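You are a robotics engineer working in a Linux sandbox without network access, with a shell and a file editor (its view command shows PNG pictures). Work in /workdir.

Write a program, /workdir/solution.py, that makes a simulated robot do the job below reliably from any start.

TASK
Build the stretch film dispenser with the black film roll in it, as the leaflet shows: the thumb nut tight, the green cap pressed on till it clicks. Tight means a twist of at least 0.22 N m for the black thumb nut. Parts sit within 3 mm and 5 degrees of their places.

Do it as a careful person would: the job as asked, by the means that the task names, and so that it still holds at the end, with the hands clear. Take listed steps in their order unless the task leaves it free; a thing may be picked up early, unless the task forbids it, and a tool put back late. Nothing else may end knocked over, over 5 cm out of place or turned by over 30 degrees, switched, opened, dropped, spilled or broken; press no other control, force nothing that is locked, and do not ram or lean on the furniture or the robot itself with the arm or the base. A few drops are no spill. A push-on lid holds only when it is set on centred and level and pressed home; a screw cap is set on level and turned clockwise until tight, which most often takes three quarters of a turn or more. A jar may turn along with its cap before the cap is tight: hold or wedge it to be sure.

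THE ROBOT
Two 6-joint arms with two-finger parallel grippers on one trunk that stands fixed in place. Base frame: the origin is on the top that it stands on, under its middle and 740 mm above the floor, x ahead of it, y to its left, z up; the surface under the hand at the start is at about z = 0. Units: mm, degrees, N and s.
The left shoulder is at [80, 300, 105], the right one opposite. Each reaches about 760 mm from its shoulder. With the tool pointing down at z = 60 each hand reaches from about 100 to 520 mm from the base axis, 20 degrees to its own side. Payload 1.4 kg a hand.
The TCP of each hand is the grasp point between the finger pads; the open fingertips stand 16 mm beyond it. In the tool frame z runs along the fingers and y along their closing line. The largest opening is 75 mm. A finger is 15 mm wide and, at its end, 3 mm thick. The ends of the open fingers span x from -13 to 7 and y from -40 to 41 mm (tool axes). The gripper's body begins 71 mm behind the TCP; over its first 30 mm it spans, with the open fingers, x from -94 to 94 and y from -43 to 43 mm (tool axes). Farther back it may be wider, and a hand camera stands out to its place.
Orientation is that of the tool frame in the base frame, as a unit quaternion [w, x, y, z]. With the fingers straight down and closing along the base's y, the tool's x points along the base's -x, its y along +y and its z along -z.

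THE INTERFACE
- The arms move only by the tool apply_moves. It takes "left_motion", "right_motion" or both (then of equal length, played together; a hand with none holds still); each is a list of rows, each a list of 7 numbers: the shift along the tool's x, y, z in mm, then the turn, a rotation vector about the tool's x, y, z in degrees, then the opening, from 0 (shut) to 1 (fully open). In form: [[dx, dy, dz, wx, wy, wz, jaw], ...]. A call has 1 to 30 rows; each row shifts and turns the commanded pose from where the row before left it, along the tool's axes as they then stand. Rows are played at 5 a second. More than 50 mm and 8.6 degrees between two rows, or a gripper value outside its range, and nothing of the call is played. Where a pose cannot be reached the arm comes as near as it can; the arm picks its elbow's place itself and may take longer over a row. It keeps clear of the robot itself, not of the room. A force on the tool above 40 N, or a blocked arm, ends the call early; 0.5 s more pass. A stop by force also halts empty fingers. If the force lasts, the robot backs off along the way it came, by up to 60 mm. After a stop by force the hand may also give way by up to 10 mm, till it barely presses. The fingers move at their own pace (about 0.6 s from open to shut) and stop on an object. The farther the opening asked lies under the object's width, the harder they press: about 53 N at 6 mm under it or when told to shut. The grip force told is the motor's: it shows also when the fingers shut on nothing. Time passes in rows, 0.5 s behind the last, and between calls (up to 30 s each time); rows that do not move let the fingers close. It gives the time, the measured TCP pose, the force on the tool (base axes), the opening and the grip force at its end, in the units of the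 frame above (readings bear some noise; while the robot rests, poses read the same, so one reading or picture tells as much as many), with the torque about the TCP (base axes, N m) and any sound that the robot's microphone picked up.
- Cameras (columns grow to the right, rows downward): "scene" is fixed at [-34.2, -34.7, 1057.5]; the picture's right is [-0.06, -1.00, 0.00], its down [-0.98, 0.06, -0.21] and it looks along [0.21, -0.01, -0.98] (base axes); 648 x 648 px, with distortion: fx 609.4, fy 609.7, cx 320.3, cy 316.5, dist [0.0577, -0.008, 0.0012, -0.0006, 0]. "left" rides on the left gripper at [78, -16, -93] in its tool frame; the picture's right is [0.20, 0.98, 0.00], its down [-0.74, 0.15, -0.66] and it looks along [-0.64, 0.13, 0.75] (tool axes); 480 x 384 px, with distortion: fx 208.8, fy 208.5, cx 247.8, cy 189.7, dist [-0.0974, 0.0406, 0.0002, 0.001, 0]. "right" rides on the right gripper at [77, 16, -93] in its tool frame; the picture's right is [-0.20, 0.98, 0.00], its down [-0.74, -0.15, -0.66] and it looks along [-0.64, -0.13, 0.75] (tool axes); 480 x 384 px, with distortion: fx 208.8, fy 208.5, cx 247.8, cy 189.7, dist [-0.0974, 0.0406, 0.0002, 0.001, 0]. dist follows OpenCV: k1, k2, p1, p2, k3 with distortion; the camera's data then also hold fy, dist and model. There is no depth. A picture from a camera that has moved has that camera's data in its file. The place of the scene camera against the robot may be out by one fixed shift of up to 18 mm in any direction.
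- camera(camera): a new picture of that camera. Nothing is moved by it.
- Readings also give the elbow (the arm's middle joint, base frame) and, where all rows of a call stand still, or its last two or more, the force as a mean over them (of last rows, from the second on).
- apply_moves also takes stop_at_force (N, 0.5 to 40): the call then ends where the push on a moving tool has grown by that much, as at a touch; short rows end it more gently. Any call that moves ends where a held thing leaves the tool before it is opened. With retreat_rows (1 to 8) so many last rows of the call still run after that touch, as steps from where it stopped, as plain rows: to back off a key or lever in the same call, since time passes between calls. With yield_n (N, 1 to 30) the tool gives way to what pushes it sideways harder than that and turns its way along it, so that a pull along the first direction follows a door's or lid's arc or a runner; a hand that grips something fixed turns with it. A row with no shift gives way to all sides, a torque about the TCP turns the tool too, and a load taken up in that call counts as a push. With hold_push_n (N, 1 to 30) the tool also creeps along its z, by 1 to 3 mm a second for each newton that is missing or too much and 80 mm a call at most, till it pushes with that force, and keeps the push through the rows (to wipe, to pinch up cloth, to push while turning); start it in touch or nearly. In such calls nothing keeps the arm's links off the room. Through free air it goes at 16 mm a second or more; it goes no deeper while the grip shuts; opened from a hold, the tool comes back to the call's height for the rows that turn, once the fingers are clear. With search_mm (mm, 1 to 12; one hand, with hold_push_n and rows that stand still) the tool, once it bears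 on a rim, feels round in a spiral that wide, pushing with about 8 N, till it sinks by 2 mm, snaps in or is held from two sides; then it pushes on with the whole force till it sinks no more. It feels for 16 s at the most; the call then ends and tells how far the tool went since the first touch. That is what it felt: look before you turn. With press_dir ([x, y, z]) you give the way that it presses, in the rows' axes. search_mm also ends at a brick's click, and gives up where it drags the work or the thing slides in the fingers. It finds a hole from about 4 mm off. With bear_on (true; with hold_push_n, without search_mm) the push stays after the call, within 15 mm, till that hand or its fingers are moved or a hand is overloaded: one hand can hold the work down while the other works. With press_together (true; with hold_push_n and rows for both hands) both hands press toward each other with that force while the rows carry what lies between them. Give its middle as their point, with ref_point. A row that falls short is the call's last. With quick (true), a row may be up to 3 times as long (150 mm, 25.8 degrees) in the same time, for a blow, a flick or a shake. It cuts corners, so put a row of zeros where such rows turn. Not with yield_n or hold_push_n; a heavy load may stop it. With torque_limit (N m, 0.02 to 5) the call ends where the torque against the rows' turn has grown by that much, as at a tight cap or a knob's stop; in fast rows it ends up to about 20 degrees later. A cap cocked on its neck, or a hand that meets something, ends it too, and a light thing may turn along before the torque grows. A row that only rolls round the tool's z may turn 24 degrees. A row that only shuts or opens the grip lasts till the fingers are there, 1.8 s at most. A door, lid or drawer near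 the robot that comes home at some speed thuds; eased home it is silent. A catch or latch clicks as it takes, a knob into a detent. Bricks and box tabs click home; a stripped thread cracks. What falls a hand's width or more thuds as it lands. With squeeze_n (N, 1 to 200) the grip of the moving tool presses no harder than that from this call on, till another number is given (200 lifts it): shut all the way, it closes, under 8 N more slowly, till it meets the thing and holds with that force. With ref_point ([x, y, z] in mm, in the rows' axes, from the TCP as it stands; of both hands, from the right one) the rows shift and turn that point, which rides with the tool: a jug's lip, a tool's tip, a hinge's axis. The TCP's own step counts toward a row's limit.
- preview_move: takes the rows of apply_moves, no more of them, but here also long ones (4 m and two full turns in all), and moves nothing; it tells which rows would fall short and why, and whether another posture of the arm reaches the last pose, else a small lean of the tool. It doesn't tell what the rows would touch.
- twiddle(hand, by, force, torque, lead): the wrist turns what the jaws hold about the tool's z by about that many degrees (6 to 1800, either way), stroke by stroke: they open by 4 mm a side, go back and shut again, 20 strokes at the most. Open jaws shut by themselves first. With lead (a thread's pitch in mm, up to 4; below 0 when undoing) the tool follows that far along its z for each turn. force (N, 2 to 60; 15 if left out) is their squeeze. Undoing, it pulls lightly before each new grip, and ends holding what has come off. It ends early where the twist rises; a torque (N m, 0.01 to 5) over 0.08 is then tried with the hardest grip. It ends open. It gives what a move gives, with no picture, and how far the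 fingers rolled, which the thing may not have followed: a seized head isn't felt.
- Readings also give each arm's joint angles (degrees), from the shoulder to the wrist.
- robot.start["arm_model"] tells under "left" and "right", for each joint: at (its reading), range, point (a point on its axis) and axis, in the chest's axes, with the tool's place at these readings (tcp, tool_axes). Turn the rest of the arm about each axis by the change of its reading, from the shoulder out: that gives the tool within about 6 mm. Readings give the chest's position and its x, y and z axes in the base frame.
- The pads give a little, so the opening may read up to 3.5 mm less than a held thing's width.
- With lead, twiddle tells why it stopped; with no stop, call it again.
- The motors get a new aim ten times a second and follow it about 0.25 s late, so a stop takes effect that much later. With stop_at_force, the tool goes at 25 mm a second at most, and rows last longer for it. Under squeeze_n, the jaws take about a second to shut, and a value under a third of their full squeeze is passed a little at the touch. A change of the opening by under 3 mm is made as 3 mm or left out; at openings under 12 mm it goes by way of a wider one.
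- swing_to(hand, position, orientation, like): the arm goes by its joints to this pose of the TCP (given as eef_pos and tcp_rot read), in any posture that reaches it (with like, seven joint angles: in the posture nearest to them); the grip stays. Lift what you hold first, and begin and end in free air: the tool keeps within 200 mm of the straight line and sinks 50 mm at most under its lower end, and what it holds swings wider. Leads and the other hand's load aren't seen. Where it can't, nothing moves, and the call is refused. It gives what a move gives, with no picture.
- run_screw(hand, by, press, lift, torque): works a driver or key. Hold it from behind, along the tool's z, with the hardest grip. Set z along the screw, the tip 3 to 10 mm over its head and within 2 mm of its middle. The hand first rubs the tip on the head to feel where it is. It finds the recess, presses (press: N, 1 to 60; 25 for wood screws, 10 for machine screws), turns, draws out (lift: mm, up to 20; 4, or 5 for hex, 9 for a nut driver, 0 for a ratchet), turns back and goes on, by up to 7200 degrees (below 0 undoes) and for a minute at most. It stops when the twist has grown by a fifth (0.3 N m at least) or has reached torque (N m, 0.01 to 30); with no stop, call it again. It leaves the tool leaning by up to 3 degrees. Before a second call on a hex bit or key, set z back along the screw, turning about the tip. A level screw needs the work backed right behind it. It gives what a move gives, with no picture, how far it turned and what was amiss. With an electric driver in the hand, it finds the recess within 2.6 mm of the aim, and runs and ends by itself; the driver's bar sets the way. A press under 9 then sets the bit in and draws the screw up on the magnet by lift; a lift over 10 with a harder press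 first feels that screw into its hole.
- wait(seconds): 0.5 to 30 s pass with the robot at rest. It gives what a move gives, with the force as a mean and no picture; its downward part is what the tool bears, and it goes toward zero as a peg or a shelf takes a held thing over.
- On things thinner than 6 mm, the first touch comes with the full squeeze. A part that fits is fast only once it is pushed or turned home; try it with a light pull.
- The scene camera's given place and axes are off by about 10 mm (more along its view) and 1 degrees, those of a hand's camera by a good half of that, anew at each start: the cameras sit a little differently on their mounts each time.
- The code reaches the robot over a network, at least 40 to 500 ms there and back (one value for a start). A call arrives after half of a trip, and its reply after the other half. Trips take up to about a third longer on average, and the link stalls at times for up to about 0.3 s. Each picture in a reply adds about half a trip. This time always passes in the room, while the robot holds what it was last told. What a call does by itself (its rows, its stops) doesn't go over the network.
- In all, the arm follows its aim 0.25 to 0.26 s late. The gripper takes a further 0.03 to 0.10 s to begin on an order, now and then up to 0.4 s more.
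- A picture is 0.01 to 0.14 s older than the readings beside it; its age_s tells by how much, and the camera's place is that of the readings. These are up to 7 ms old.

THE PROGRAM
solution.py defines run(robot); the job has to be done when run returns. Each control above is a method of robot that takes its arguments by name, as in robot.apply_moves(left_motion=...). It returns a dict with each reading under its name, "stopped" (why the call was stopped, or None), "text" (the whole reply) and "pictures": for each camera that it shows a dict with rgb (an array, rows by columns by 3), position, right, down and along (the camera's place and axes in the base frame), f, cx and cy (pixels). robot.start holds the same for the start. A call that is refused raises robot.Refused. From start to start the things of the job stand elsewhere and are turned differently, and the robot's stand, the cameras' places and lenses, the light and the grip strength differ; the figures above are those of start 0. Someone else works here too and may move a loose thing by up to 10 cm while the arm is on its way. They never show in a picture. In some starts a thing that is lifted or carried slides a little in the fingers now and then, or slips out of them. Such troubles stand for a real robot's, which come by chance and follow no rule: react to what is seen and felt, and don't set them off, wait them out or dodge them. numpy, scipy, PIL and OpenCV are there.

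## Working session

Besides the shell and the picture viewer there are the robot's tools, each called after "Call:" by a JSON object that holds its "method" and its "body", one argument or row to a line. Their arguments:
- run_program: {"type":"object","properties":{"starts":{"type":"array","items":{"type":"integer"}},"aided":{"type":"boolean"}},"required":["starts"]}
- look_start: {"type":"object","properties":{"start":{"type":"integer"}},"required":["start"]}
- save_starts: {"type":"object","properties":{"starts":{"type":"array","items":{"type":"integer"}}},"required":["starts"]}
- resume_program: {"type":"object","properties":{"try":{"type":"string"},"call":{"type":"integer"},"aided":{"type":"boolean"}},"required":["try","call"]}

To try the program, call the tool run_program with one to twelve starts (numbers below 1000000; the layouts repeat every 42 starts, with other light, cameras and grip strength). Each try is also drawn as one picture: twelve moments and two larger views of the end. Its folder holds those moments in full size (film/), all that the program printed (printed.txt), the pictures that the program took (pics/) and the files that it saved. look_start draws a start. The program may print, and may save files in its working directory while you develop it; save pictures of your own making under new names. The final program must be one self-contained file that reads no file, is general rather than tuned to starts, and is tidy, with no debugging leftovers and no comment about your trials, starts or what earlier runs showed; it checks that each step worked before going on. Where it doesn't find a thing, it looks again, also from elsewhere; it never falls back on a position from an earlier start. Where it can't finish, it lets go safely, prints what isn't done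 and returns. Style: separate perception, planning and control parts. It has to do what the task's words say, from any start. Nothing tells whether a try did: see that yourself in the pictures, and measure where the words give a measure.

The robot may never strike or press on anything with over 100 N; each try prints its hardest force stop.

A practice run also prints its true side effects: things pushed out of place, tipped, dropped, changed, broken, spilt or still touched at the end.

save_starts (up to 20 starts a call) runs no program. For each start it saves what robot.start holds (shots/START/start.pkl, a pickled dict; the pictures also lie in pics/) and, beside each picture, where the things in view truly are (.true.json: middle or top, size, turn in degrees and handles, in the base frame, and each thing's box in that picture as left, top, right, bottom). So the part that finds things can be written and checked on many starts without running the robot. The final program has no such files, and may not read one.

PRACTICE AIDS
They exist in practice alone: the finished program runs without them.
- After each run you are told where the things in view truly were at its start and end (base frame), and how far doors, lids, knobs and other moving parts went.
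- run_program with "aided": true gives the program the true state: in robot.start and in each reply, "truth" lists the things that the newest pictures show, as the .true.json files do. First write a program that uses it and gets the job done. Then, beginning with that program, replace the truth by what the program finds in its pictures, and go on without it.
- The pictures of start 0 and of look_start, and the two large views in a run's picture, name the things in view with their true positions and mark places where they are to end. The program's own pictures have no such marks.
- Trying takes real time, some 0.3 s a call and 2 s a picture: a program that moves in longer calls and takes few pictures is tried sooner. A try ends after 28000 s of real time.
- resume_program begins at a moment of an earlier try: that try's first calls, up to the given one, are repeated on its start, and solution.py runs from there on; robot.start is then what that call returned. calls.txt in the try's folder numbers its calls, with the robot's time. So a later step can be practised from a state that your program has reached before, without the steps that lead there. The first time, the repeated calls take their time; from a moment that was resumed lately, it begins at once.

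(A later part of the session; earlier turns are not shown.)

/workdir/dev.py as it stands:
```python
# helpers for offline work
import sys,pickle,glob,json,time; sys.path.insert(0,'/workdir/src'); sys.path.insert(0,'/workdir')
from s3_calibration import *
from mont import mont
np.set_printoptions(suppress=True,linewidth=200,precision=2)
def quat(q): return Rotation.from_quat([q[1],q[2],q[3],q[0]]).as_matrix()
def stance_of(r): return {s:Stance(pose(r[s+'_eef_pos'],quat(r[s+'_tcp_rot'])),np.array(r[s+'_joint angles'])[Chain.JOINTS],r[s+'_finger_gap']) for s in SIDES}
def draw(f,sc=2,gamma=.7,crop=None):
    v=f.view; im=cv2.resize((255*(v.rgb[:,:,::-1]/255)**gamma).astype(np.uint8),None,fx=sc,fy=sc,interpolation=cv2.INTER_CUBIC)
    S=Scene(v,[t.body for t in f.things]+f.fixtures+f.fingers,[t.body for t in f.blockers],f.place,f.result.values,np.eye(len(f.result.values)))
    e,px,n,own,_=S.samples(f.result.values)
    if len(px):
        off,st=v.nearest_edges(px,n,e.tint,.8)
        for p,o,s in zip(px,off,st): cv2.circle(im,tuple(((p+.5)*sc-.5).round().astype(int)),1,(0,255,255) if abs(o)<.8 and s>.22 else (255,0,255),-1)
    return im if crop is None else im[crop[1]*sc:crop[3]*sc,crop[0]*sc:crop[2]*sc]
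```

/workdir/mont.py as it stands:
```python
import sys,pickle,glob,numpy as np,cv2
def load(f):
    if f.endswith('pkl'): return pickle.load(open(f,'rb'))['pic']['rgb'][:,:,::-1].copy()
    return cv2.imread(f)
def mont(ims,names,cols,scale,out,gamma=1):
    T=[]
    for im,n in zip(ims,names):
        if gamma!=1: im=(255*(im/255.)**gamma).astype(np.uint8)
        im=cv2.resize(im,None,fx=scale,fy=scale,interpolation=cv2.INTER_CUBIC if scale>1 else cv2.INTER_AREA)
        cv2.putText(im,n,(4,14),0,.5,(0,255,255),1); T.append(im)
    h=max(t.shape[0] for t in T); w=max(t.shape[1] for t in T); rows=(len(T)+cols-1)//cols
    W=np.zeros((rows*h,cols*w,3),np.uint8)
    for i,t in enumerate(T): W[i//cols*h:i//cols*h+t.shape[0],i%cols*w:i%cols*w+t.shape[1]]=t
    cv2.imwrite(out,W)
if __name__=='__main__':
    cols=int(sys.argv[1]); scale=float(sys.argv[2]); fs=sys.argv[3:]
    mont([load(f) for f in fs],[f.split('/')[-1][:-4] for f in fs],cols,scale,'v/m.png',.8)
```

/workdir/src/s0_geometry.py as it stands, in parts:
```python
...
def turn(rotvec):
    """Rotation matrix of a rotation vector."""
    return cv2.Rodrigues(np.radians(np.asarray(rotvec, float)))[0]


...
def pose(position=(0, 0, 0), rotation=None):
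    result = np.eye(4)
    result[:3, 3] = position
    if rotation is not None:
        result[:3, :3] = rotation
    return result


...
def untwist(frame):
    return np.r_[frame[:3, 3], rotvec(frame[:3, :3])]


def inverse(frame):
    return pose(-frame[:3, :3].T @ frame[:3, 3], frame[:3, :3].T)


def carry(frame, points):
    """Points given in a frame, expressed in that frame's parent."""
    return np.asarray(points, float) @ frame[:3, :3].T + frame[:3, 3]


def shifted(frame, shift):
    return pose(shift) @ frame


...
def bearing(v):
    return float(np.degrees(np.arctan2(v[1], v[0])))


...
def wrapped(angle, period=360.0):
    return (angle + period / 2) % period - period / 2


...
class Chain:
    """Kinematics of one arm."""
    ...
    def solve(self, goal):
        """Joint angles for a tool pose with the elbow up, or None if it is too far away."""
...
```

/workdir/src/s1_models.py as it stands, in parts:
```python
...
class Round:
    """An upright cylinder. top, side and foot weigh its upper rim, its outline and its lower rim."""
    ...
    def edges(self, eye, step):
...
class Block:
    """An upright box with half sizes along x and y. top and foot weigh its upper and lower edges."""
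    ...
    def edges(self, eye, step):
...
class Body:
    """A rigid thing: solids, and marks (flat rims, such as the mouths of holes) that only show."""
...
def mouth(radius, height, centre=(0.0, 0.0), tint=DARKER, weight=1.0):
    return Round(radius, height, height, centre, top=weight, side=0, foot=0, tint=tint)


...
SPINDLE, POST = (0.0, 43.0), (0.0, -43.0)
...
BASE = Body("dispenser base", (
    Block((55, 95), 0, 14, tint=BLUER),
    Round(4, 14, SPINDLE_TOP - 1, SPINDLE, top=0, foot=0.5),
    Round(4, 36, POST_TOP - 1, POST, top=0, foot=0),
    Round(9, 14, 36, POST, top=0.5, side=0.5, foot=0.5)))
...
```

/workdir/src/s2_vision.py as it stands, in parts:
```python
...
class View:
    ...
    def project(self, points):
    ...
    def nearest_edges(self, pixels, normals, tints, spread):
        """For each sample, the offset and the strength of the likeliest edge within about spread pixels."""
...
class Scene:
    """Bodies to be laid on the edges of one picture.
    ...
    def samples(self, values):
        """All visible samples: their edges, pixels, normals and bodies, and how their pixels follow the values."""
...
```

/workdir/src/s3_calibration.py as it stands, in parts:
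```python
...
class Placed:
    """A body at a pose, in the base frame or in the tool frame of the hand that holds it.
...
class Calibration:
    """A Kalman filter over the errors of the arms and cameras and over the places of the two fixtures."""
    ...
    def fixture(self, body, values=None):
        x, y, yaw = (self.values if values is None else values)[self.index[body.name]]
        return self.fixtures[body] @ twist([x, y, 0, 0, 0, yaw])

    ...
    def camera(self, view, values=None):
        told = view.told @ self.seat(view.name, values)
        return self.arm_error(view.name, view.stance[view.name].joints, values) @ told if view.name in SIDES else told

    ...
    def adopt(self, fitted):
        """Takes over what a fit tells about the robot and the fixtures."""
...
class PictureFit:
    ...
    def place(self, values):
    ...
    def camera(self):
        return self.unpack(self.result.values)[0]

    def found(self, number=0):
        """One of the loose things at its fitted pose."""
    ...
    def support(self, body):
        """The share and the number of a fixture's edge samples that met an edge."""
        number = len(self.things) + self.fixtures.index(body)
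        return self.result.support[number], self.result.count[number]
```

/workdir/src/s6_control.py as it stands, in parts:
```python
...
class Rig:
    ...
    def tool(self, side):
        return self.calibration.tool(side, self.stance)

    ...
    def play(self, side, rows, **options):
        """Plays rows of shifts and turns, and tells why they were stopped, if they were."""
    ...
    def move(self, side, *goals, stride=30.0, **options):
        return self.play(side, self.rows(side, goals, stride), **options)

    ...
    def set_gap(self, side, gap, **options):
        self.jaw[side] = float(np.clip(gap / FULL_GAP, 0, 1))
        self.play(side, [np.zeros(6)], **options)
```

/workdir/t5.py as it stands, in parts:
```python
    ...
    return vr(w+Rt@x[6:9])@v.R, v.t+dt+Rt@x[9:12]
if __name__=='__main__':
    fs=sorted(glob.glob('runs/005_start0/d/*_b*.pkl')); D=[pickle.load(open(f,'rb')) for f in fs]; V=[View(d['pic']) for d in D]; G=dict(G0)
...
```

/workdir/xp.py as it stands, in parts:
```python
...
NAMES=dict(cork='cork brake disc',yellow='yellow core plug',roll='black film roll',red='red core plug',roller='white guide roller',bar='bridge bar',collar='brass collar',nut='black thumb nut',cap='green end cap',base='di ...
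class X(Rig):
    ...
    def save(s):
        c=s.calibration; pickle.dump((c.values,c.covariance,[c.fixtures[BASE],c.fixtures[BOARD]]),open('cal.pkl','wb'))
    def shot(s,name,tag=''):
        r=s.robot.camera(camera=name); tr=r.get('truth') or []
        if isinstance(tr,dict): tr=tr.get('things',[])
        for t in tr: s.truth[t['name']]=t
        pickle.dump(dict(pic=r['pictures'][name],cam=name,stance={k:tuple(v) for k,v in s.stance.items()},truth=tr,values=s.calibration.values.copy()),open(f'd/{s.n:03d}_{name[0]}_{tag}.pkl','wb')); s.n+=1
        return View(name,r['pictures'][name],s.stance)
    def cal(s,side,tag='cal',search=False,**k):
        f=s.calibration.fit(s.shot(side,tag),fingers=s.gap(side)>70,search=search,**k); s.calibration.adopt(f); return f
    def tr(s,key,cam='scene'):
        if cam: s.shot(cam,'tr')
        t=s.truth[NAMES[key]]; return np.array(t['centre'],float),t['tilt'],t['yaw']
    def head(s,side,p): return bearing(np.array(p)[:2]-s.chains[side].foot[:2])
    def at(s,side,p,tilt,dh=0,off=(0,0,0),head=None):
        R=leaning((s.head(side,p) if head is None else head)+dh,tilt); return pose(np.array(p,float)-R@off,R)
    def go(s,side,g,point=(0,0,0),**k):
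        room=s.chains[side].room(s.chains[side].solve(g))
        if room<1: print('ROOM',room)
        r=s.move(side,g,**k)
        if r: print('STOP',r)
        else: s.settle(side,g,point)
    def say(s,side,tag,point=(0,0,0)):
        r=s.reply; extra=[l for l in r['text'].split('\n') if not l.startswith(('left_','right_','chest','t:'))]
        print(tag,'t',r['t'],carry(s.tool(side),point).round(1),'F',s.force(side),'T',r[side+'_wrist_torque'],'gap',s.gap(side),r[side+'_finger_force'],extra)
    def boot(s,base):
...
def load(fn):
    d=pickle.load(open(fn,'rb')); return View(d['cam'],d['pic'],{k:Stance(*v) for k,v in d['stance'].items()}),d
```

```bash
cd /workdir; ls runs/008_start0/d | tr '\n' ' '; cat > u2.py <<'E'
from xp import *
st=pickle.load(open('shots/0/start.pkl','rb')); C=Calibration({s:Chain(st,s) for s in SIDES}); C.values,C.covariance,fx=pickle.load(open('runs/008_start0/cal.pkl','rb'))
T={t['name']:t for t in json.load(open('shots/0/pics/000_scene.true.json'))['things']}
ims=[];N=[]
for fn in sorted(glob.glob('runs/008_start0/d/*'))[9:]:
    v,d=load(fn); key=fn.split('_')[-1][:-4]; t=T[NAMES[key]]; c=np.array(t['centre']); c[2]=max(c[2],t['foot_top_z'][1]-25)
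    p=carry(inverse(C.camera(v)),c); u=v.project(p); r=max(t['size'][0]*.9,25)*v.focal[0]/p[2]
    M=np.array([[150/r,0,150-u[0]*150/r],[0,150/r,150-u[1]*150/r]]); im=cv2.warpAffine(v.rgb[:,:,::-1].astype(np.uint8),M,(300,300),flags=cv2.INTER_CUBIC)[::-1,::-1].copy()
    ims.append(im); N.append(key)
mont(ims,N,6,1,'v/m.png',.7)
E
python3 u2.py
```

```text
000_l_cal.pkl 001_l_cal.pkl 002_l_cal.pkl 003_l_cal.pkl 004_r_cal.pkl 005_r_cal.pkl 006_r_cal.pkl 007_r_cal.pkl 008_s_.pkl 009_l_yellow.pkl 010_l_yellow.pkl 011_l_roll.pkl 012_l_roll.pkl 013_r_red.pkl 014_r_red.pkl 015_r_roller.pkl 016_r_roller.pkl 017_r_bar.pkl 018_r_bar.pkl 019_r_collar.pkl 020_r_collar.pkl 021_r_cork.pkl 022_r_cork.pkl 023_r_nut.pkl 024_r_nut.pkl 025_l_cap.pkl 026_l_cap.pkl 
```

View /workdir/v/m.png

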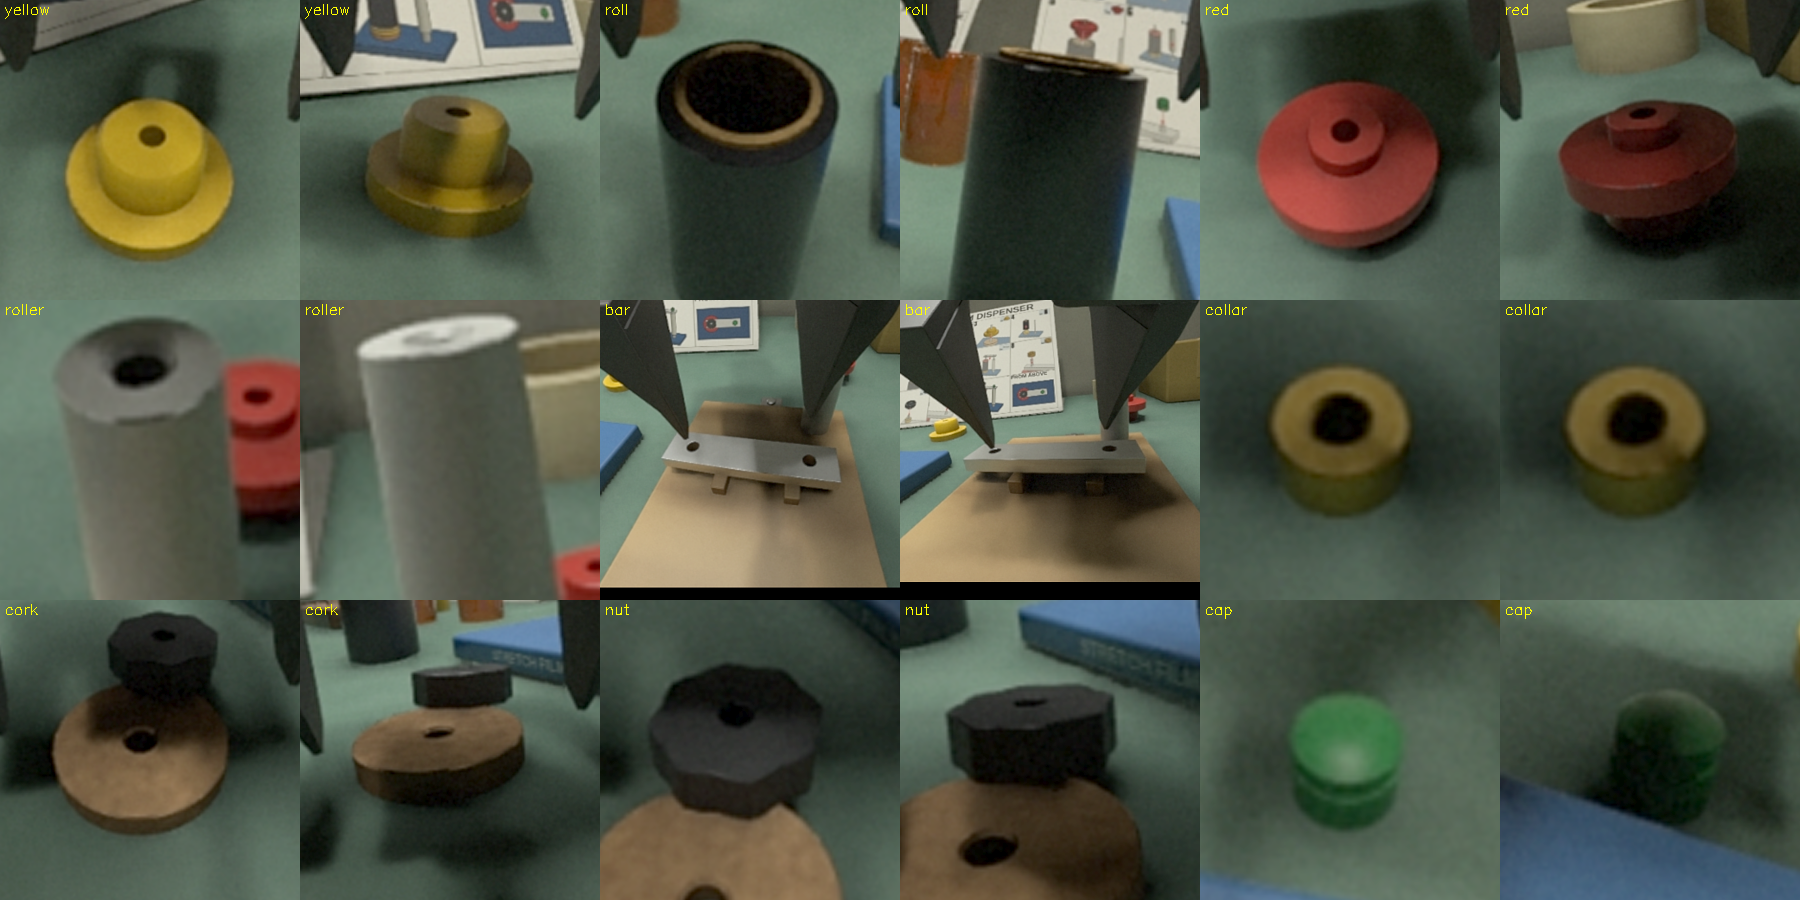

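```bash
cd /workdir; cat > dims.py <<'E'
from xp import *
from scipy.spatial import cKDTree
def fitdims(make,g0,items,C,prior=1.5,rounds=4,show=True):
    """items: (view, Placed, blockers, values)"""
    keys=list(g0); g=dict(g0); fits=[None]*len(items)
    for it in range(rounds):
        A=np.eye(len(keys))/prior**2; b=np.array([g0[k]-g[k] for k in keys])/prior**2; body=make(g)
        for i,(v,pl,bl,vals) in enumerate(items):
            if vals is not None: C.values=vals.copy()
            f=C.fit(v,[replace(pl,body=body)],bl,search=True,fixtures=[]); fits[i]=f; x=f.result.values
            S=Scene(v,[body],[t.body for t in f.blockers],f.place,x,np.eye(len(x))); e,px,n,_,sl=S.samples(x)
            if len(px)<5: continue
            off,st=v.nearest_edges(px,n,e.tint,1.2 if it<2 else .8); w=e.weight*np.minimum(st/.45,1)**2/(1+(off/(1 if it<2 else .5))**2)/.55**2
            fr=f.place(x)[0]; eye=inverse(fr)[:3,3]; step=5*np.linalg.norm(eye)/v.focal[0]; J=[]
            for k in keys:
                b2=make({**g,k:g[k]+.01}); P=np.concatenate([s.edges(eye,step).points for s in b2.solids+b2.marks]); d,j=cKDTree(P).query(e.points)
                J.append(np.where(d<.05,((v.project(carry(fr,P[j]))-px)*n).sum(1)*100,0))
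            J=np.array(J).T; K=(sl*n[:,:,None]).sum(1); H=np.linalg.inv(f.result.covariance)
            B=J.T@(K*w[:,None]); A+=J.T@(J*w[:,None])-B@np.linalg.solve(H+1e-6*np.eye(len(H)),B.T)*.98; b+=J.T@(w*off)
        d=np.linalg.solve(A,b); g={k:g[k]+np.clip(dd,-1,1) for k,dd in zip(keys,d)}
    print(body.name,{k:f'{g[k]:.2f}±{s:.2f}' for k,s in zip(keys,np.sqrt(np.abs(np.diag(np.linalg.inv(A)))))},[round(float(f.result.support[0]),2) for f in fits])
    return g,fits
def zoom(f,size=300,k=0):
    v=f.view; fr=f.place(f.result.values)[k]; body=f.things[k].body; p=carry(fr,(0,0,max(body.height/2,body.height-25))); u=v.project(p); r=max(max(getattr(s,'radius',0) or s.half[0]*.7 for s in body.solids)*1.6,22)*v.focal[0]/p[2]
    im=draw(f,4); s=size/2/r; M=np.array([[s/4,0,size/2-(u[0]+.5)*s],[0,s/4,size/2-(u[1]+.5)*s]]); return cv2.warpAffine(im,M,(size,size),flags=cv2.INTER_LINEAR)[::-1,::-1].copy()
M=dict(
 cork=(lambda g:Body('cork',(Round(g['r'],0,g['h'],foot=.5),),(mouth(g['hole'],g['h']),)),dict(r=27,h=10,hole=4.6)),
 yellow=(lambda g:Body('yellow',(Round(g['r'],0,g['f'],foot=.5),Round(g['b'],g['f'],20,top=0,foot=.5),Round(g['t'],20,g['h'],side=0,foot=0)),(mouth(g['hole'],g['h']),)),dict(r=29,f=8,b=17.5,t=16,h=28,hole=4.6)),
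 roll=(lambda g:Body('roll',(Round(g['r'],2.5,g['f'],foot=.5),Round(g['c'],0,105,side=0,foot=0)),(mouth(g['i'],105),)),dict(r=28,f=102.5,c=22,i=18.5)),
 red=(lambda g:Body('red',(Round(g['r'],g['f0'],g['f1']),Round(g['b'],8,g['f0'],top=0,foot=0),Round(g['t'],0,8,side=0,top=0,foot=.5),Round(g['hub'],g['f1'],g['h'],foot=.5)),(mouth(g['hole'],g['h']),)),dict(r=29,f0=20,f1=29,b=17.5,t=16,hub=11,h=36,hole=4.6)),
 roller=(lambda g:Body('roller',(Round(g['r'],0,g['h'],foot=.5),)),dict(r=13,h=123)),
 bar=(lambda g:Body('bar',(Block((g['l'],g['w']),0,g['h'],foot=.5),),(mouth(g['hole'],g['h'],(g['a'],0)),mouth(g['hole2'],g['h'],(-g['b'],0)))),dict(l=62,w=14,h=10,hole=4.6,hole2=4.6,a=43,b=43)),
 collar=(lambda g:Body('collar',(Round(g['r'],0,g['h'],foot=.5),),(mouth(g['hole'],g['h']),)),dict(r=11,h=12,hole=4.6)),
 nut=(lambda g:Body('nut',(Round(g['r'],g['f'],g['h']),Round(g['hub'],0,g['f'],top=0,foot=.5)),(mouth(g['hole'],g['h']),)),dict(r=19,f=8,h=20,hub=10,hole=4.2)),
 cap=(lambda g:Body('cap',(Round(g['r'],0,g['h'],foot=.5),)),dict(r=9,h=15)))
if __name__=='__main__':
    st=pickle.load(open('shots/0/start.pkl','rb')); C=Calibration({s:Chain(st,s) for s in SIDES}); C.values,C.covariance,fx=pickle.load(open('runs/008_start0/cal.pkl','rb'))
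    T={t['name']:t for t in json.load(open('shots/0/pics/000_scene.true.json'))['things']}; ims=[];N=[]
    for key,(make,g0) in M.items():
        t=T[NAMES[key]]; items=[]
        for fn in sorted(glob.glob(f'runs/008_start0/d/*_{key}.pkl')):
            v,d=load(fn); items.append((v,Placed(None,pose((*t['centre'][:2],max(0,t['foot_top_z'][0])),turn([0,0,t['yaw']])),(3,3,.5,5*(key=='nut'),5*(key=='nut'),3*(key=='bar'))),[],None))
            if key=='collar': print(d['stance']['right'])
        g,F=fitdims(make,g0,items,C); print('   ',[f.found().position-[*t['centre'][:2],0] for f in F])
        ims+=[zoom(f) for f in F]; N+=[key]*len(F)
    mont(ims,N,6,1,'v/m.png')
E
python3 dims.py
```

```text
cork {'r': '25.00±0.43', 'h': '9.62±0.24', 'hole': '3.57±0.11'} [0.8, 0.76]
    [array([-3.45, -0.22,  1.14]), array([-4.19, -5.33,  0.66])]
yellow {'r': '29.20±0.19', 'f': '8.49±0.33', 'b': '18.27±0.04', 't': '16.40±0.08', 'h': '27.18±0.31', 'hole': '4.30±0.11'} [0.93, 0.88]
    [array([-2.84,  1.5 , -0.06]), array([ 0.4 , -0.8 ,  0.02])]
roll {'r': '29.46±0.18', 'f': '102.53±0.10', 'c': '23.76±0.11', 'i': '20.34±0.07'} [0.85, 0.77]
    [array([ 4.37,  1.56, -0.24]), array([4.73, 3.64, 0.49])]
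red {'r': '28.79±0.20', 'f0': '19.54±0.20', 'f1': '28.82±0.23', 'b': '17.50±1.50', 't': '16.14±0.27', 'hub': '11.46±0.03', 'h': '37.15±0.25', 'hole': '4.47±0.11'} [0.91, 0.9]
    [array([-4.75,  0.78, -0.05]), array([-4.34,  1.17, -0.25])]
roller {'r': '12.27±0.19', 'h': '124.59±0.38'} [0.77, 0.86]
    [array([-3.64,  1.14,  7.49]), array([2.63, 1.72, 7.57])]
bar {'l': '64.62±3.16', 'w': '14.92±0.86', 'h': '11.22±0.29', 'hole': '5.84±0.22', 'hole2': '5.70±0.21', 'a': '44.66±2.22', 'b': '45.06±2.07'} [0.81, 0.83]
    [array([-4.05, -0.81, 16.53]), array([ 2.58,  3.37, 17.1 ])]
(array([[ -0.34,  -0.94,   0.07,  65.8 ],
       [ -0.91,   0.35,   0.21, -53.  ],
       [ -0.22,   0.01,  -0.98,  72.6 ],
       [  0.  ,   0.  ,   0.  ,   1.  ]]), array([ 87.9,  -6.5, 121.8,  52.6,  93.5,  17.8]), 75.0)
(array([[ -0.34,  -0.94,   0.07,  65.2 ],
       [ -0.92,   0.35,   0.21, -53.2 ],
       [ -0.22,   0.01,  -0.98,  72.1 ],
       [  0.  ,   0.  ,   0.  ,   1.  ]]), array([ 88.1,  -6.5, 121.9,  52.4,  93.6,  18. ]), 75.0)
collar {'r': '11.44±0.07', 'h': '8.76±0.71', 'hole': '5.55±0.11'} [0.83, 0.84]
    [array([ 1.14,  2.79, -0.19]), array([ 0.62,  2.85, -0.16])]
nut {'r': '20.18±0.34', 'f': '7.07±0.13', 'h': '20.50±0.05', 'hub': '11.44±0.54', 'hole': '4.34±0.15'} [0.68, 0.7]
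    [array([-1.76,  1.56,  0.28]), array([-3.35, -2.29,  0.67])]
cap {'r': '10.61±0.21', 'h': '16.33±0.51'} [0.41, 0.52]
    [array([-5.15,  3.66,  0.  ]), array([ 6.16,  0.26, -0.44])]
```

View /workdir/v/m.png

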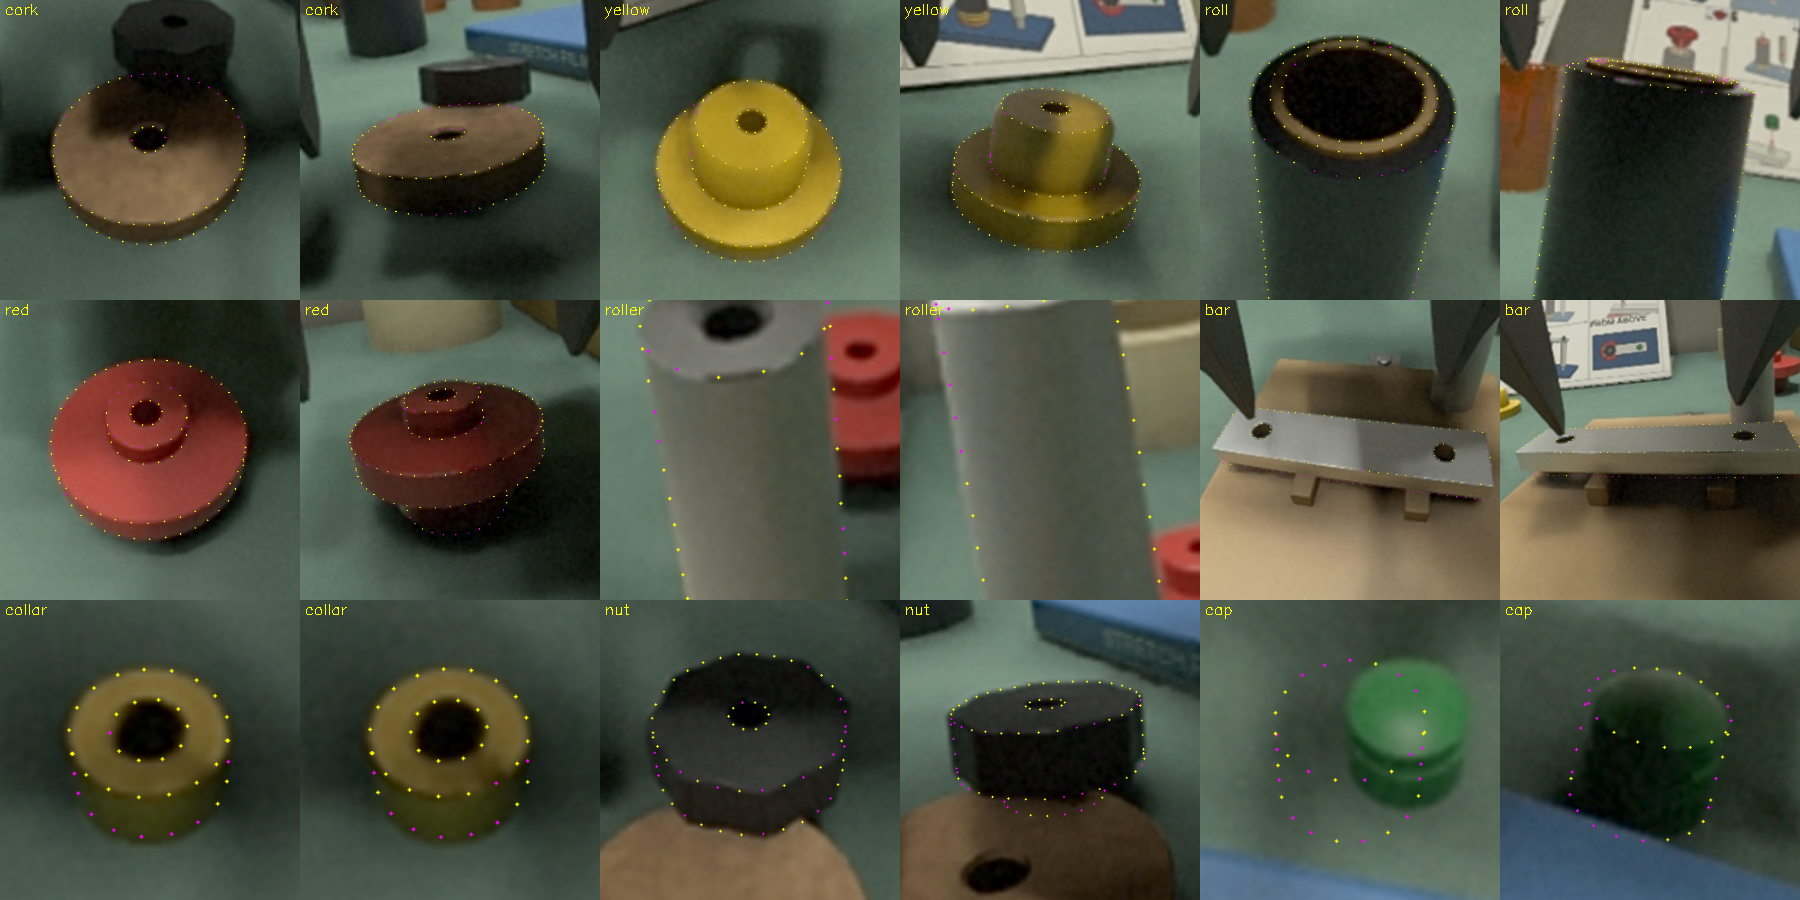

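```bash
cd /workdir; grep -n "" runs/008_start0/calls.txt | sed -n '1,3p;50,58p'; cat >> src/s1_models.py <<'E'


GREENER = (-0.7, 0.15, -0.7)
HOLE = 4.5
CORK = Body("cork brake disc", (Round(27, 0, 10, foot=0.5),), (mouth(HOLE, 10),))
YELLOW = Body("yellow core plug", (Round(29, 0, 8, foot=0.5), Round(18, 8, 21, top=0, foot=0.5),
                                   Round(16, 21, 28, side=0, foot=0)), (mouth(HOLE, 28),))
ROLL = Body("black film roll", (Round(28, 2.5, 102.5, foot=0.5), Round(22.3, 0, 105, side=0, foot=0)),
            (mouth(19, 105),))
RED = Body("red core plug", (Round(29, 20, 29), Round(18, 7, 20, top=0, foot=0),
                             Round(16, 0, 7, top=0, side=0, foot=0.5), Round(11, 29, 36, foot=0.5)), (mouth(HOLE, 36),))
ROLLER = Body("white guide roller", (Round(13, 0, 123, foot=0.5),))
BAR = Body("bridge bar", (Block((14, 62), 0, 10, foot=0.5),), (mouth(5, 10, SPINDLE), mouth(5, 10, POST)))
COLLAR = Body("brass collar", (Round(11, 0, 12, foot=0.5),), (mouth(5, 12),))
NUT = Body("black thumb nut", (Round(19, 7, 20), Round(10, 0, 7, top=0, foot=0.5)), (mouth(4, 20),))
CAP = Body("green end cap", (Round(9, 0, 15, top=0.7, tint=GREENER),))
E
cat >> xp.py <<'E'
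BODY=dict(cork=CORK,yellow=YELLOW,roll=ROLL,red=RED,roller=ROLLER,bar=BAR,collar=COLLAR,nut=NUT,cap=CAP)
WIDTH=dict(cork=54,yellow=58,roll=56,red=58,roller=26,bar=28,collar=22,nut=38,cap=18)
def raised(T,z): return shifted(T,[0,0,z])
def high(x,side,z=240):
    T=x.tool(side); return pose((T[0,3],T[1,3],max(T[2,3],z)),T[:3,:3])
def pick(x,key,side,tilt,dh,h,tz=10,squeeze=20,head=None,drag=(0,0,0),z=240):
    """h: height of the grasp point on the part, tz: its place along the fingers"""
    c,_,yaw=x.tr(key); c=c+x.calibration.fixture(BASE)[:3,3]-[305,15,0]; c[2]=max(0,x.truth[NAMES[key]]['foot_top_z'][0])
    pl=Placed(BODY[key],pose(c,turn([0,0,wrapped(yaw+90,180) if key=='bar' else 0])),(3,3,.3,0,0,3*(key=='bar')))
    gp=(0.5,0,tz)
    def G():
        if key=='bar': return x.at(side,pl.position+[0,0,h],tilt,0,gp,head=bearing(pl.frame[:,1]*(1 if side=='right' else -1)))
        return x.at(side,pl.position+[0,0,h],tilt,dh,gp,head)
    g=G(); x.set_gap(side,min(75,WIDTH[key]+24),squeeze_n=200); pre=g@pose((0,0,-45))
    x.move(side,high(x,side,z),pose((*pre[:2,3],max(z,pre[2,3])),pre[:3,:3])); x.go(side,pre,gp)
    for stage in (22,0):
        f=x.calibration.fit(x.shot(side,key+'_look'),[pl],search=stage>0,fixtures=[]); q=f.found()
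        seen=x.calibration.camera(f.view)@inverse(f.camera)@q.frame
        print(key,'seen',(seen[:3,3]-c).round(1),'sup %.2f'%q.support); pl=replace(pl,frame=pose(seen[:3,3],q.frame[:3,:3]),doubt=(1.5,1.5,.5,0,0,1.*(key=='bar')))
        g=G(); x.go(side,g@pose((0,0,-stage)),gp,stride=10)
    x.shot(side,key+'_at'); x.say(side,'at',gp); x.set_gap(side,0,squeeze_n=squeeze); x.play(side,[np.zeros(6)]*2); x.say(side,'shut',gp)
    T=x.tool(side); held=inverse(T)@pose(pl.position,turn([0,0,bearing(T[:,1])-90])); held[1,3]=0
    x.move(side,shifted(T,np.array(drag)+[0,0,2]),shifted(T,np.array(drag)+[0,0,30]),stride=8)
    return Placed(BODY[key],held,(2,.3,2,.4,3,.3*(key=='bar')),side)
def inhand(x,pl,cams,tag='',blockers=(),search=True):
    for cam in cams:
        f=x.calibration.fit(x.shot(cam,pl.body.name.split()[-1]+tag),[pl],blockers,search=search); x.calibration.adopt(f); q=f.found()
        fr=f.place(f.result.values); rel=inverse(fr[1])@fr[0]
        print('  ',cam,'moved',untwist(inverse(pl.frame)@q.frame).round(2),'sup',f.result.support,'in base',rel[:3,3].round(2),'axis',np.degrees(rel[:2,2]).round(1))
        if cam==pl.holder: pl=replace(pl,frame=q.frame)
    return pl
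def over(x,pl,rod,z,dh=0,head=None):
    p=carry(x.calibration.fixture(BASE),(*rod,z)); hd=(x.head(pl.holder,p) if head is None else head)+dh
    return pose(p,turn([0,0,hd]))@inverse(pl.frame)
def watch(x,side,rod,z=230,back=120,tilt=35,dh=0):
    p=carry(x.calibration.fixture(BASE),(*rod,z)); u=turn([0,0,x.head(side,p)+dh])[:,0]
    x.move(side,high(x,side)); x.go(side,x.at(side,p-back*u,tilt,head=bearing(u)))
E
cat > solution.py <<'E'
import sys; sys.path.insert(0,'/workdir')
from xp import *
def run(robot):
    x=X(robot); x.boot((305,15))
    r=robot.preview_move(right_motion=[[0,0,300,0,0,0,1],[0,0,300,0,0,0,1]]); print({k:v for k,v in r.items() if k!='pictures'})
    s='left'; pl=pick(x,'cork',s,30,0,5,tz=12,drag=(-10,-10,0))
    x.move(s,high(x,s,235)); x.go(s,over(x,pl,SPINDLE,206)); watch(x,'right',SPINDLE)
    for i in range(2):
        pl=inhand(x,pl,[s,'right']); print(x.tr('cork',None)); x.go(s,over(x,pl,SPINDLE,201),pl.position)
    pl=inhand(x,pl,[s,'right']); print(x.tr('cork',None)); x.say(s,'hover',pl.position); pickle.dump(pl.frame,open('held.pkl','wb')); x.save()
    for z in (190,170,140,115):
        print(x.move(s,over(x,pl,SPINDLE,z),stride=3,stop_at_force=10)); x.say(s,'down',pl.position); x.shot(s,'down'); x.shot('right','down'); print(x.tr('cork',None))
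    x.set_gap(s,75); x.say(s,'open'); x.play(s,[np.zeros(6)]*3); x.say(s,'open'); x.shot(s,'open'); x.shot('right','open')
    x.move(s,x.tool(s)@pose((0,0,-60))); x.shot(s,'away'); print(x.tr('cork'))
E
```

```text
1:1 2.2 s apply_moves
2:2 3.8 s apply_moves
3:3 6.2 s apply_moves
50:50 57.4 s apply_moves
51:51 58.4 s apply_moves
52:52 59.3 s apply_moves
53:53 60.1 s apply_moves
54:54 60.3 s camera
55:55 61.8 s apply_moves
56:56 62.7 s apply_moves
57:57 63.6 s apply_moves
58:58 64.4 s apply_moves
```

Call:
{"method": "run_program", "body": {
  "starts": [0],
  "aided": true
}}

```text
start 0: the program ran to its end; ended at 123 s after 114 calls; force stops 0; side effects: none; picture: runs/009_start0/film.png
truly, at the start (base frame, mm): cork brake disc middle [169.0, -22.0, 5.0], turned 90.0 degrees; yellow core plug middle [457.0, 14.0, 14.0], turned 161.0 degrees; black film roll middle [224.0, 171.0, 53.0], turned 63.0 degrees; red core plug middle [495.0, -272.0, 18.0], turned -116.0 degrees; white guide roller middle [388.0, -245.0, 69.0], turned -90.0 degrees; bridge bar middle [334.0, -193.0, 23.0], turned -91.0 degrees; brass collar middle [68.0, -56.0, 6.0], turned 101.0 degrees; black thumb nut middle [195.0, 4.0, 11.0], turned -48.0 degrees; green end cap middle [389.0, 57.0, 9.0], turned 179.0 degrees; amber shade middle [395.0, 290.0, 43.0], turned 90.0 degrees; amber shade middle [445.0, 370.0, 43.0], turned 90.0 degrees; amber shade middle [345.0, 370.0, 43.0], turned 90.0 degrees; silver knob middle [280.0, 300.0, 9.0], turned 90.0 degrees; silver knob middle [260.0, 370.0, 9.0], turned 90.0 degrees; brass sleeve middle [435.0, 485.0, 15.0], turned 90.0 degrees; brass sleeve middle [435.0, 570.0, 15.0], turned 90.0 degrees
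truly, at the end (base frame, mm): cork brake disc middle [324.0, 32.0, 23.0], turned 123.0 degrees; yellow core plug middle [457.0, 14.0, 14.0], turned 161.0 degrees; black film roll middle [224.0, 171.0, 53.0], turned 63.0 degrees; red core plug middle [495.0, -272.0, 18.0], turned -116.0 degrees; white guide roller middle [388.0, -245.0, 69.0], turned -90.0 degrees; bridge bar middle [334.0, -193.0, 23.0], turned -91.0 degrees; brass collar middle [68.0, -56.0, 6.0], turned 101.0 degrees; black thumb nut middle [335.0, 65.0, 38.0], turned -39.0 degrees; green end cap middle [389.0, 57.0, 9.0], turned 179.0 degrees; dispenser base middle [305.0, 15.0, 98.0], turned -90.0 degrees; amber shade middle [395.0, 290.0, 43.0], turned 90.0 degrees; amber shade middle [345.0, 370.0, 43.0], turned 90.0 degrees; leaflet middle [635.0, 56.0, 133.0], turned -82.0 degrees; amber shade middle [445.0, 370.0, 43.0], turned 90.0 degrees
 0.70
cork seen [-3.2 -9.4  3.3] sup 0.41
at t 70.1 [165.9 -28.7  11.1] F [-3.  15.2 19.1] T [0.05, 0.43, -0.26] gap 74.7 0.0 ["left joints allow a turn about the tool's z of: [60.0, -120.0]"]
shut t 77.0 [171.7 -51.3  11.4] F [-0.9  6.5 10.2] T [0.17, 0.05, -0.02] gap 64.6 15.4 ["left joints allow a turn about the tool's z of: [70.0, -120.0]"]
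   left moved [-0.56 -0.13  0.23  0.29  0.3   0.  ] sup [0.37 0.95 0.87] in base [  0.11  43.49 208.65] axis [-0.3 -0.3]
   right moved [ 0.89 -0.04 -1.41  0.02  1.91 -0.  ] sup [0.45 0.86 0.6 ] in base [  0.87  43.13 207.02] axis [ 1.  -1.5]
(array([317.,  37., 211.]), 1, 121.0)
   left moved [-2.16 -0.84 -0.59  0.43  4.2  -0.  ] sup [0.51 0.94 0.89] in base [ -3.12  42.84 200.24] axis [ 2.7 -3.2]
   right moved [ 1.21 -0.    0.69  0.08  5.02 -0.  ] sup [0.41 0.86 0.8 ] in base [ -1.44  42.49 200.77] axis [ 6.3 -6.7]
(array([317.,  36., 203.]), 1, 121.0)
   left moved [-0.73 -0.34  1.38  0.11 -3.41  0.  ] sup [0.42 0.98 0.87] in base [ -1.38  43.04 202.23] axis [-2.7  2.3]
   right moved [ 3.51  0.   -1.98  0.08  5.78 -0.  ] sup [0.4  0.86 0.8 ] in base [  1.95  40.9  200.64] axis [ 1.3 -1.7]
(array([319.,  37., 205.]), 5, 121.0)
hover t 106.0 [305.9  57.9 202.4] F [ 1.3 -1.8  0.7] T [0.03, 0.04, 0.02] gap 64.5 16.0 ["left joints allow a turn about the tool's z of: [120.0, -120.0]"]
None
down t 108.6 [306.2  57.  199.1] F [-2.8  3.   0. ] T [0.01, 0.07, -0.03] gap 64.6 16.7 ["left joints allow a turn about the tool's z of: [120.0, -120.0]"]
(array([319.,  36., 202.]), 3, 121.0)
None
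down t 112.3 [311.   52.6 166.7] F [ 0.1  0.8 -1.8] T [-0.07, -0.04, 0.02] gap 64.5 16.0 ["left joints allow a turn about the tool's z of: [80.0, -120.0]"]
(array([324.,  33., 168.]), 18, 123.0)
None
down t 115.5 [311.7  53.7 142.8] F [ 2.9 -3.2  0.6] T [0.0, 0.03, -0.01] gap 64.5 15.7 ["left joints allow a turn about the tool's z of: [60.0, -120.0]"]
(array([325.,  34., 143.]), 17, 123.0)
None
down t 118.6 [311.9  53.8 120.8] F [ 3.  -3.4  1.3] T [-0.04, 0.0, 0.0] gap 64.5 15.9 ["left joints allow a turn about the tool's z of: [70.0, -120.0]"]
(array([325.,  34., 122.]), 17, 123.0)
open t 120.2 [312.9  54.4 128.7] F [ 3.1 -3.   2. ] T [-0.08, 0.0, 0.01] gap 75.0 0.1 ["left joints allow a turn about the tool's z of: [70.0, -120.0]", 'heard: thud']
open t 121.4 [312.5  54.3 128.4] F [ 0.6 -0.4  0.6] T [-0.05, -0.08, 0.0] gap 75.0 0.0 ["left joints allow a turn about the tool's z of: [70.0, -120.0]"]
(array([324.,  32.,  23.]), 0, 123.0)
```

```bash
cd /workdir; head -c 3000 runs/009_start0/printed.txt | tail -n +9; python3 mont.py 4 1 runs/009_start0/d/009* runs/009_start0/d/01[0-7]* runs/009_start0/d/02[01]*
```

```text
{'stopped': None, 'text': 'every row is in reach', 'every row is in reach': '', 'truth': [{'name': 'cork brake disc', 'centre': [169.0, -22.0, 5.0], 'size': [54.0, 54.0, 10.0], 'yaw': 90.0, 'tilt': 0, 'foot_top_z': [0.0, 10.0]}, {'name': 'yellow core plug', 'centre': [457.0, 14.0, 14.0], 'size': [58.0, 58.0, 28.0], 'yaw': 161.0, 'tilt': 0, 'foot_top_z': [0.0, 28.0]}, {'name': 'black film roll', 'centre': [224.0, 171.0, 53.0], 'size': [56.0, 56.0, 105.0], 'yaw': 63.0, 'tilt': 0, 'foot_top_z': [0.0, 105.0]}, {'name': 'red core plug', 'centre': [495.0, -272.0, 18.0], 'size': [58.0, 58.0, 36.0], 'yaw': -116.0, 'tilt': 0, 'foot_top_z': [0.0, 36.0]}, {'name':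 'white guide roller', 'centre': [388.0, -245.0, 69.0], 'size': [26.0, 26.0, 123.0], 'yaw': -90.0, 'tilt': 0, 'foot_top_z': [8.0, 131.0]}, {'name': 'bridge bar', 'centre': [334.0, -193.0, 23.0], 'size': [124.0, 28.0, 10.0], 'yaw': -91.0, 'tilt': 0, 'foot_top_z': [18.0, 28.0]}, {'name': 'brass collar', 'centre': [68.0, -56.0, 6.0], 'size': [22.0, 22.0, 12.0], 'yaw': 101.0, 'tilt': 0, 'foot_top_z': [0.0, 12.0]}, {'name': 'black thumb nut', 'centre': [195.0, 4.0, 11.0], 'size': [40.0, 40.0, 20.0], 'yaw': -48.0, 'tilt': 8, 'foot_top_z': [-2.0, 24.0]}, {'name': 'green end cap', 'centre': [389.0, 57.0, 9.0], 'size': [18.0, 18.0, 17.0], 'yaw': 179.0, 'tilt': 0, 'foot_top_z': [0.0, 17.0]}, {'name': 'amber shade', 'centre': [345.0, 370.0, 43.0], 'size': [55.0, 55.0, 85.0], 'yaw': 90.0, 'tilt': 0, 'foot_top_z': [0.0, 85.0]}, {'name': 'amber shade', 'centre': [395.0, 290.0, 43.0], 'size': [55.0, 55.0, 85.0], 'yaw': 90.0, 'tilt': 0, 'foot_top_z': [0.0, 85.0]}, {'name': 'silver knob', 'centre': [280.0, 300.0, 9.0], 'size': [26.0, 26.0, 18.0], 'yaw': 90.0, 'tilt': 0, 'foot_top_z': [0.0, 18.0]}, {'name': 'silver knob', 'centre': [260.0, 370.0, 9.0], 'size': [26.0, 26.0, 18.0], 'yaw': 90.0, 'tilt': 0, 'foot_top_z': [0.0, 18.0]}, {'name': 'amber shade', 'centre': [445.0, 370.0, 43.0], 'size': [55.0, 55.0, 85.0], 'yaw': 90.0, 'tilt': 0, 'foot_top_z': [0.0, 85.0]}, {'name': 'table lamp base', 'centre': [310.0, 570.0, 41.0], 'size': [270.0, 125.0, 82.0], 'yaw': -90.0, 'tilt': 0, 'foot_top_z': [0.0, 82.0]}, {'name': 'blue plug', 'centre': [367.0, -595.0, 7.0], 'size': [15.0, 13.0, 53.0], 'yaw': -90.0, 'tilt': 90, 'foot_top_z': [0.0, 13.0]}]}
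cork seen [-2.8 -7.   3.6] sup 0.70
cork seen [-3.2 -9.4  3.3] sup 0.41
at t 70.1 [165.9 -28.7  11.1] F [-3.  15.2 19.1] T [0.05, 0.43, -0.26] gap 74.7 0.0 ["left joints allow a turn about the tool's z of: [60.0, -120.0]"]
shut t 77.0 [171.7 -51.3  11.4] F [-0.9  6.5 10.2] T [0.17, 0.05, -0.02] gap 64.6 15.4 ["left joints allow a turn about the tool's z of: [70.0, -120.0]"]
   left moved [-0.56 -0.13  0.23  0.29  0.3   0.  ] sup [0.37 0.95 0.87] in base [  0.11  43.49 208.65] axis [-0.3 -0.3]
   right mov
```

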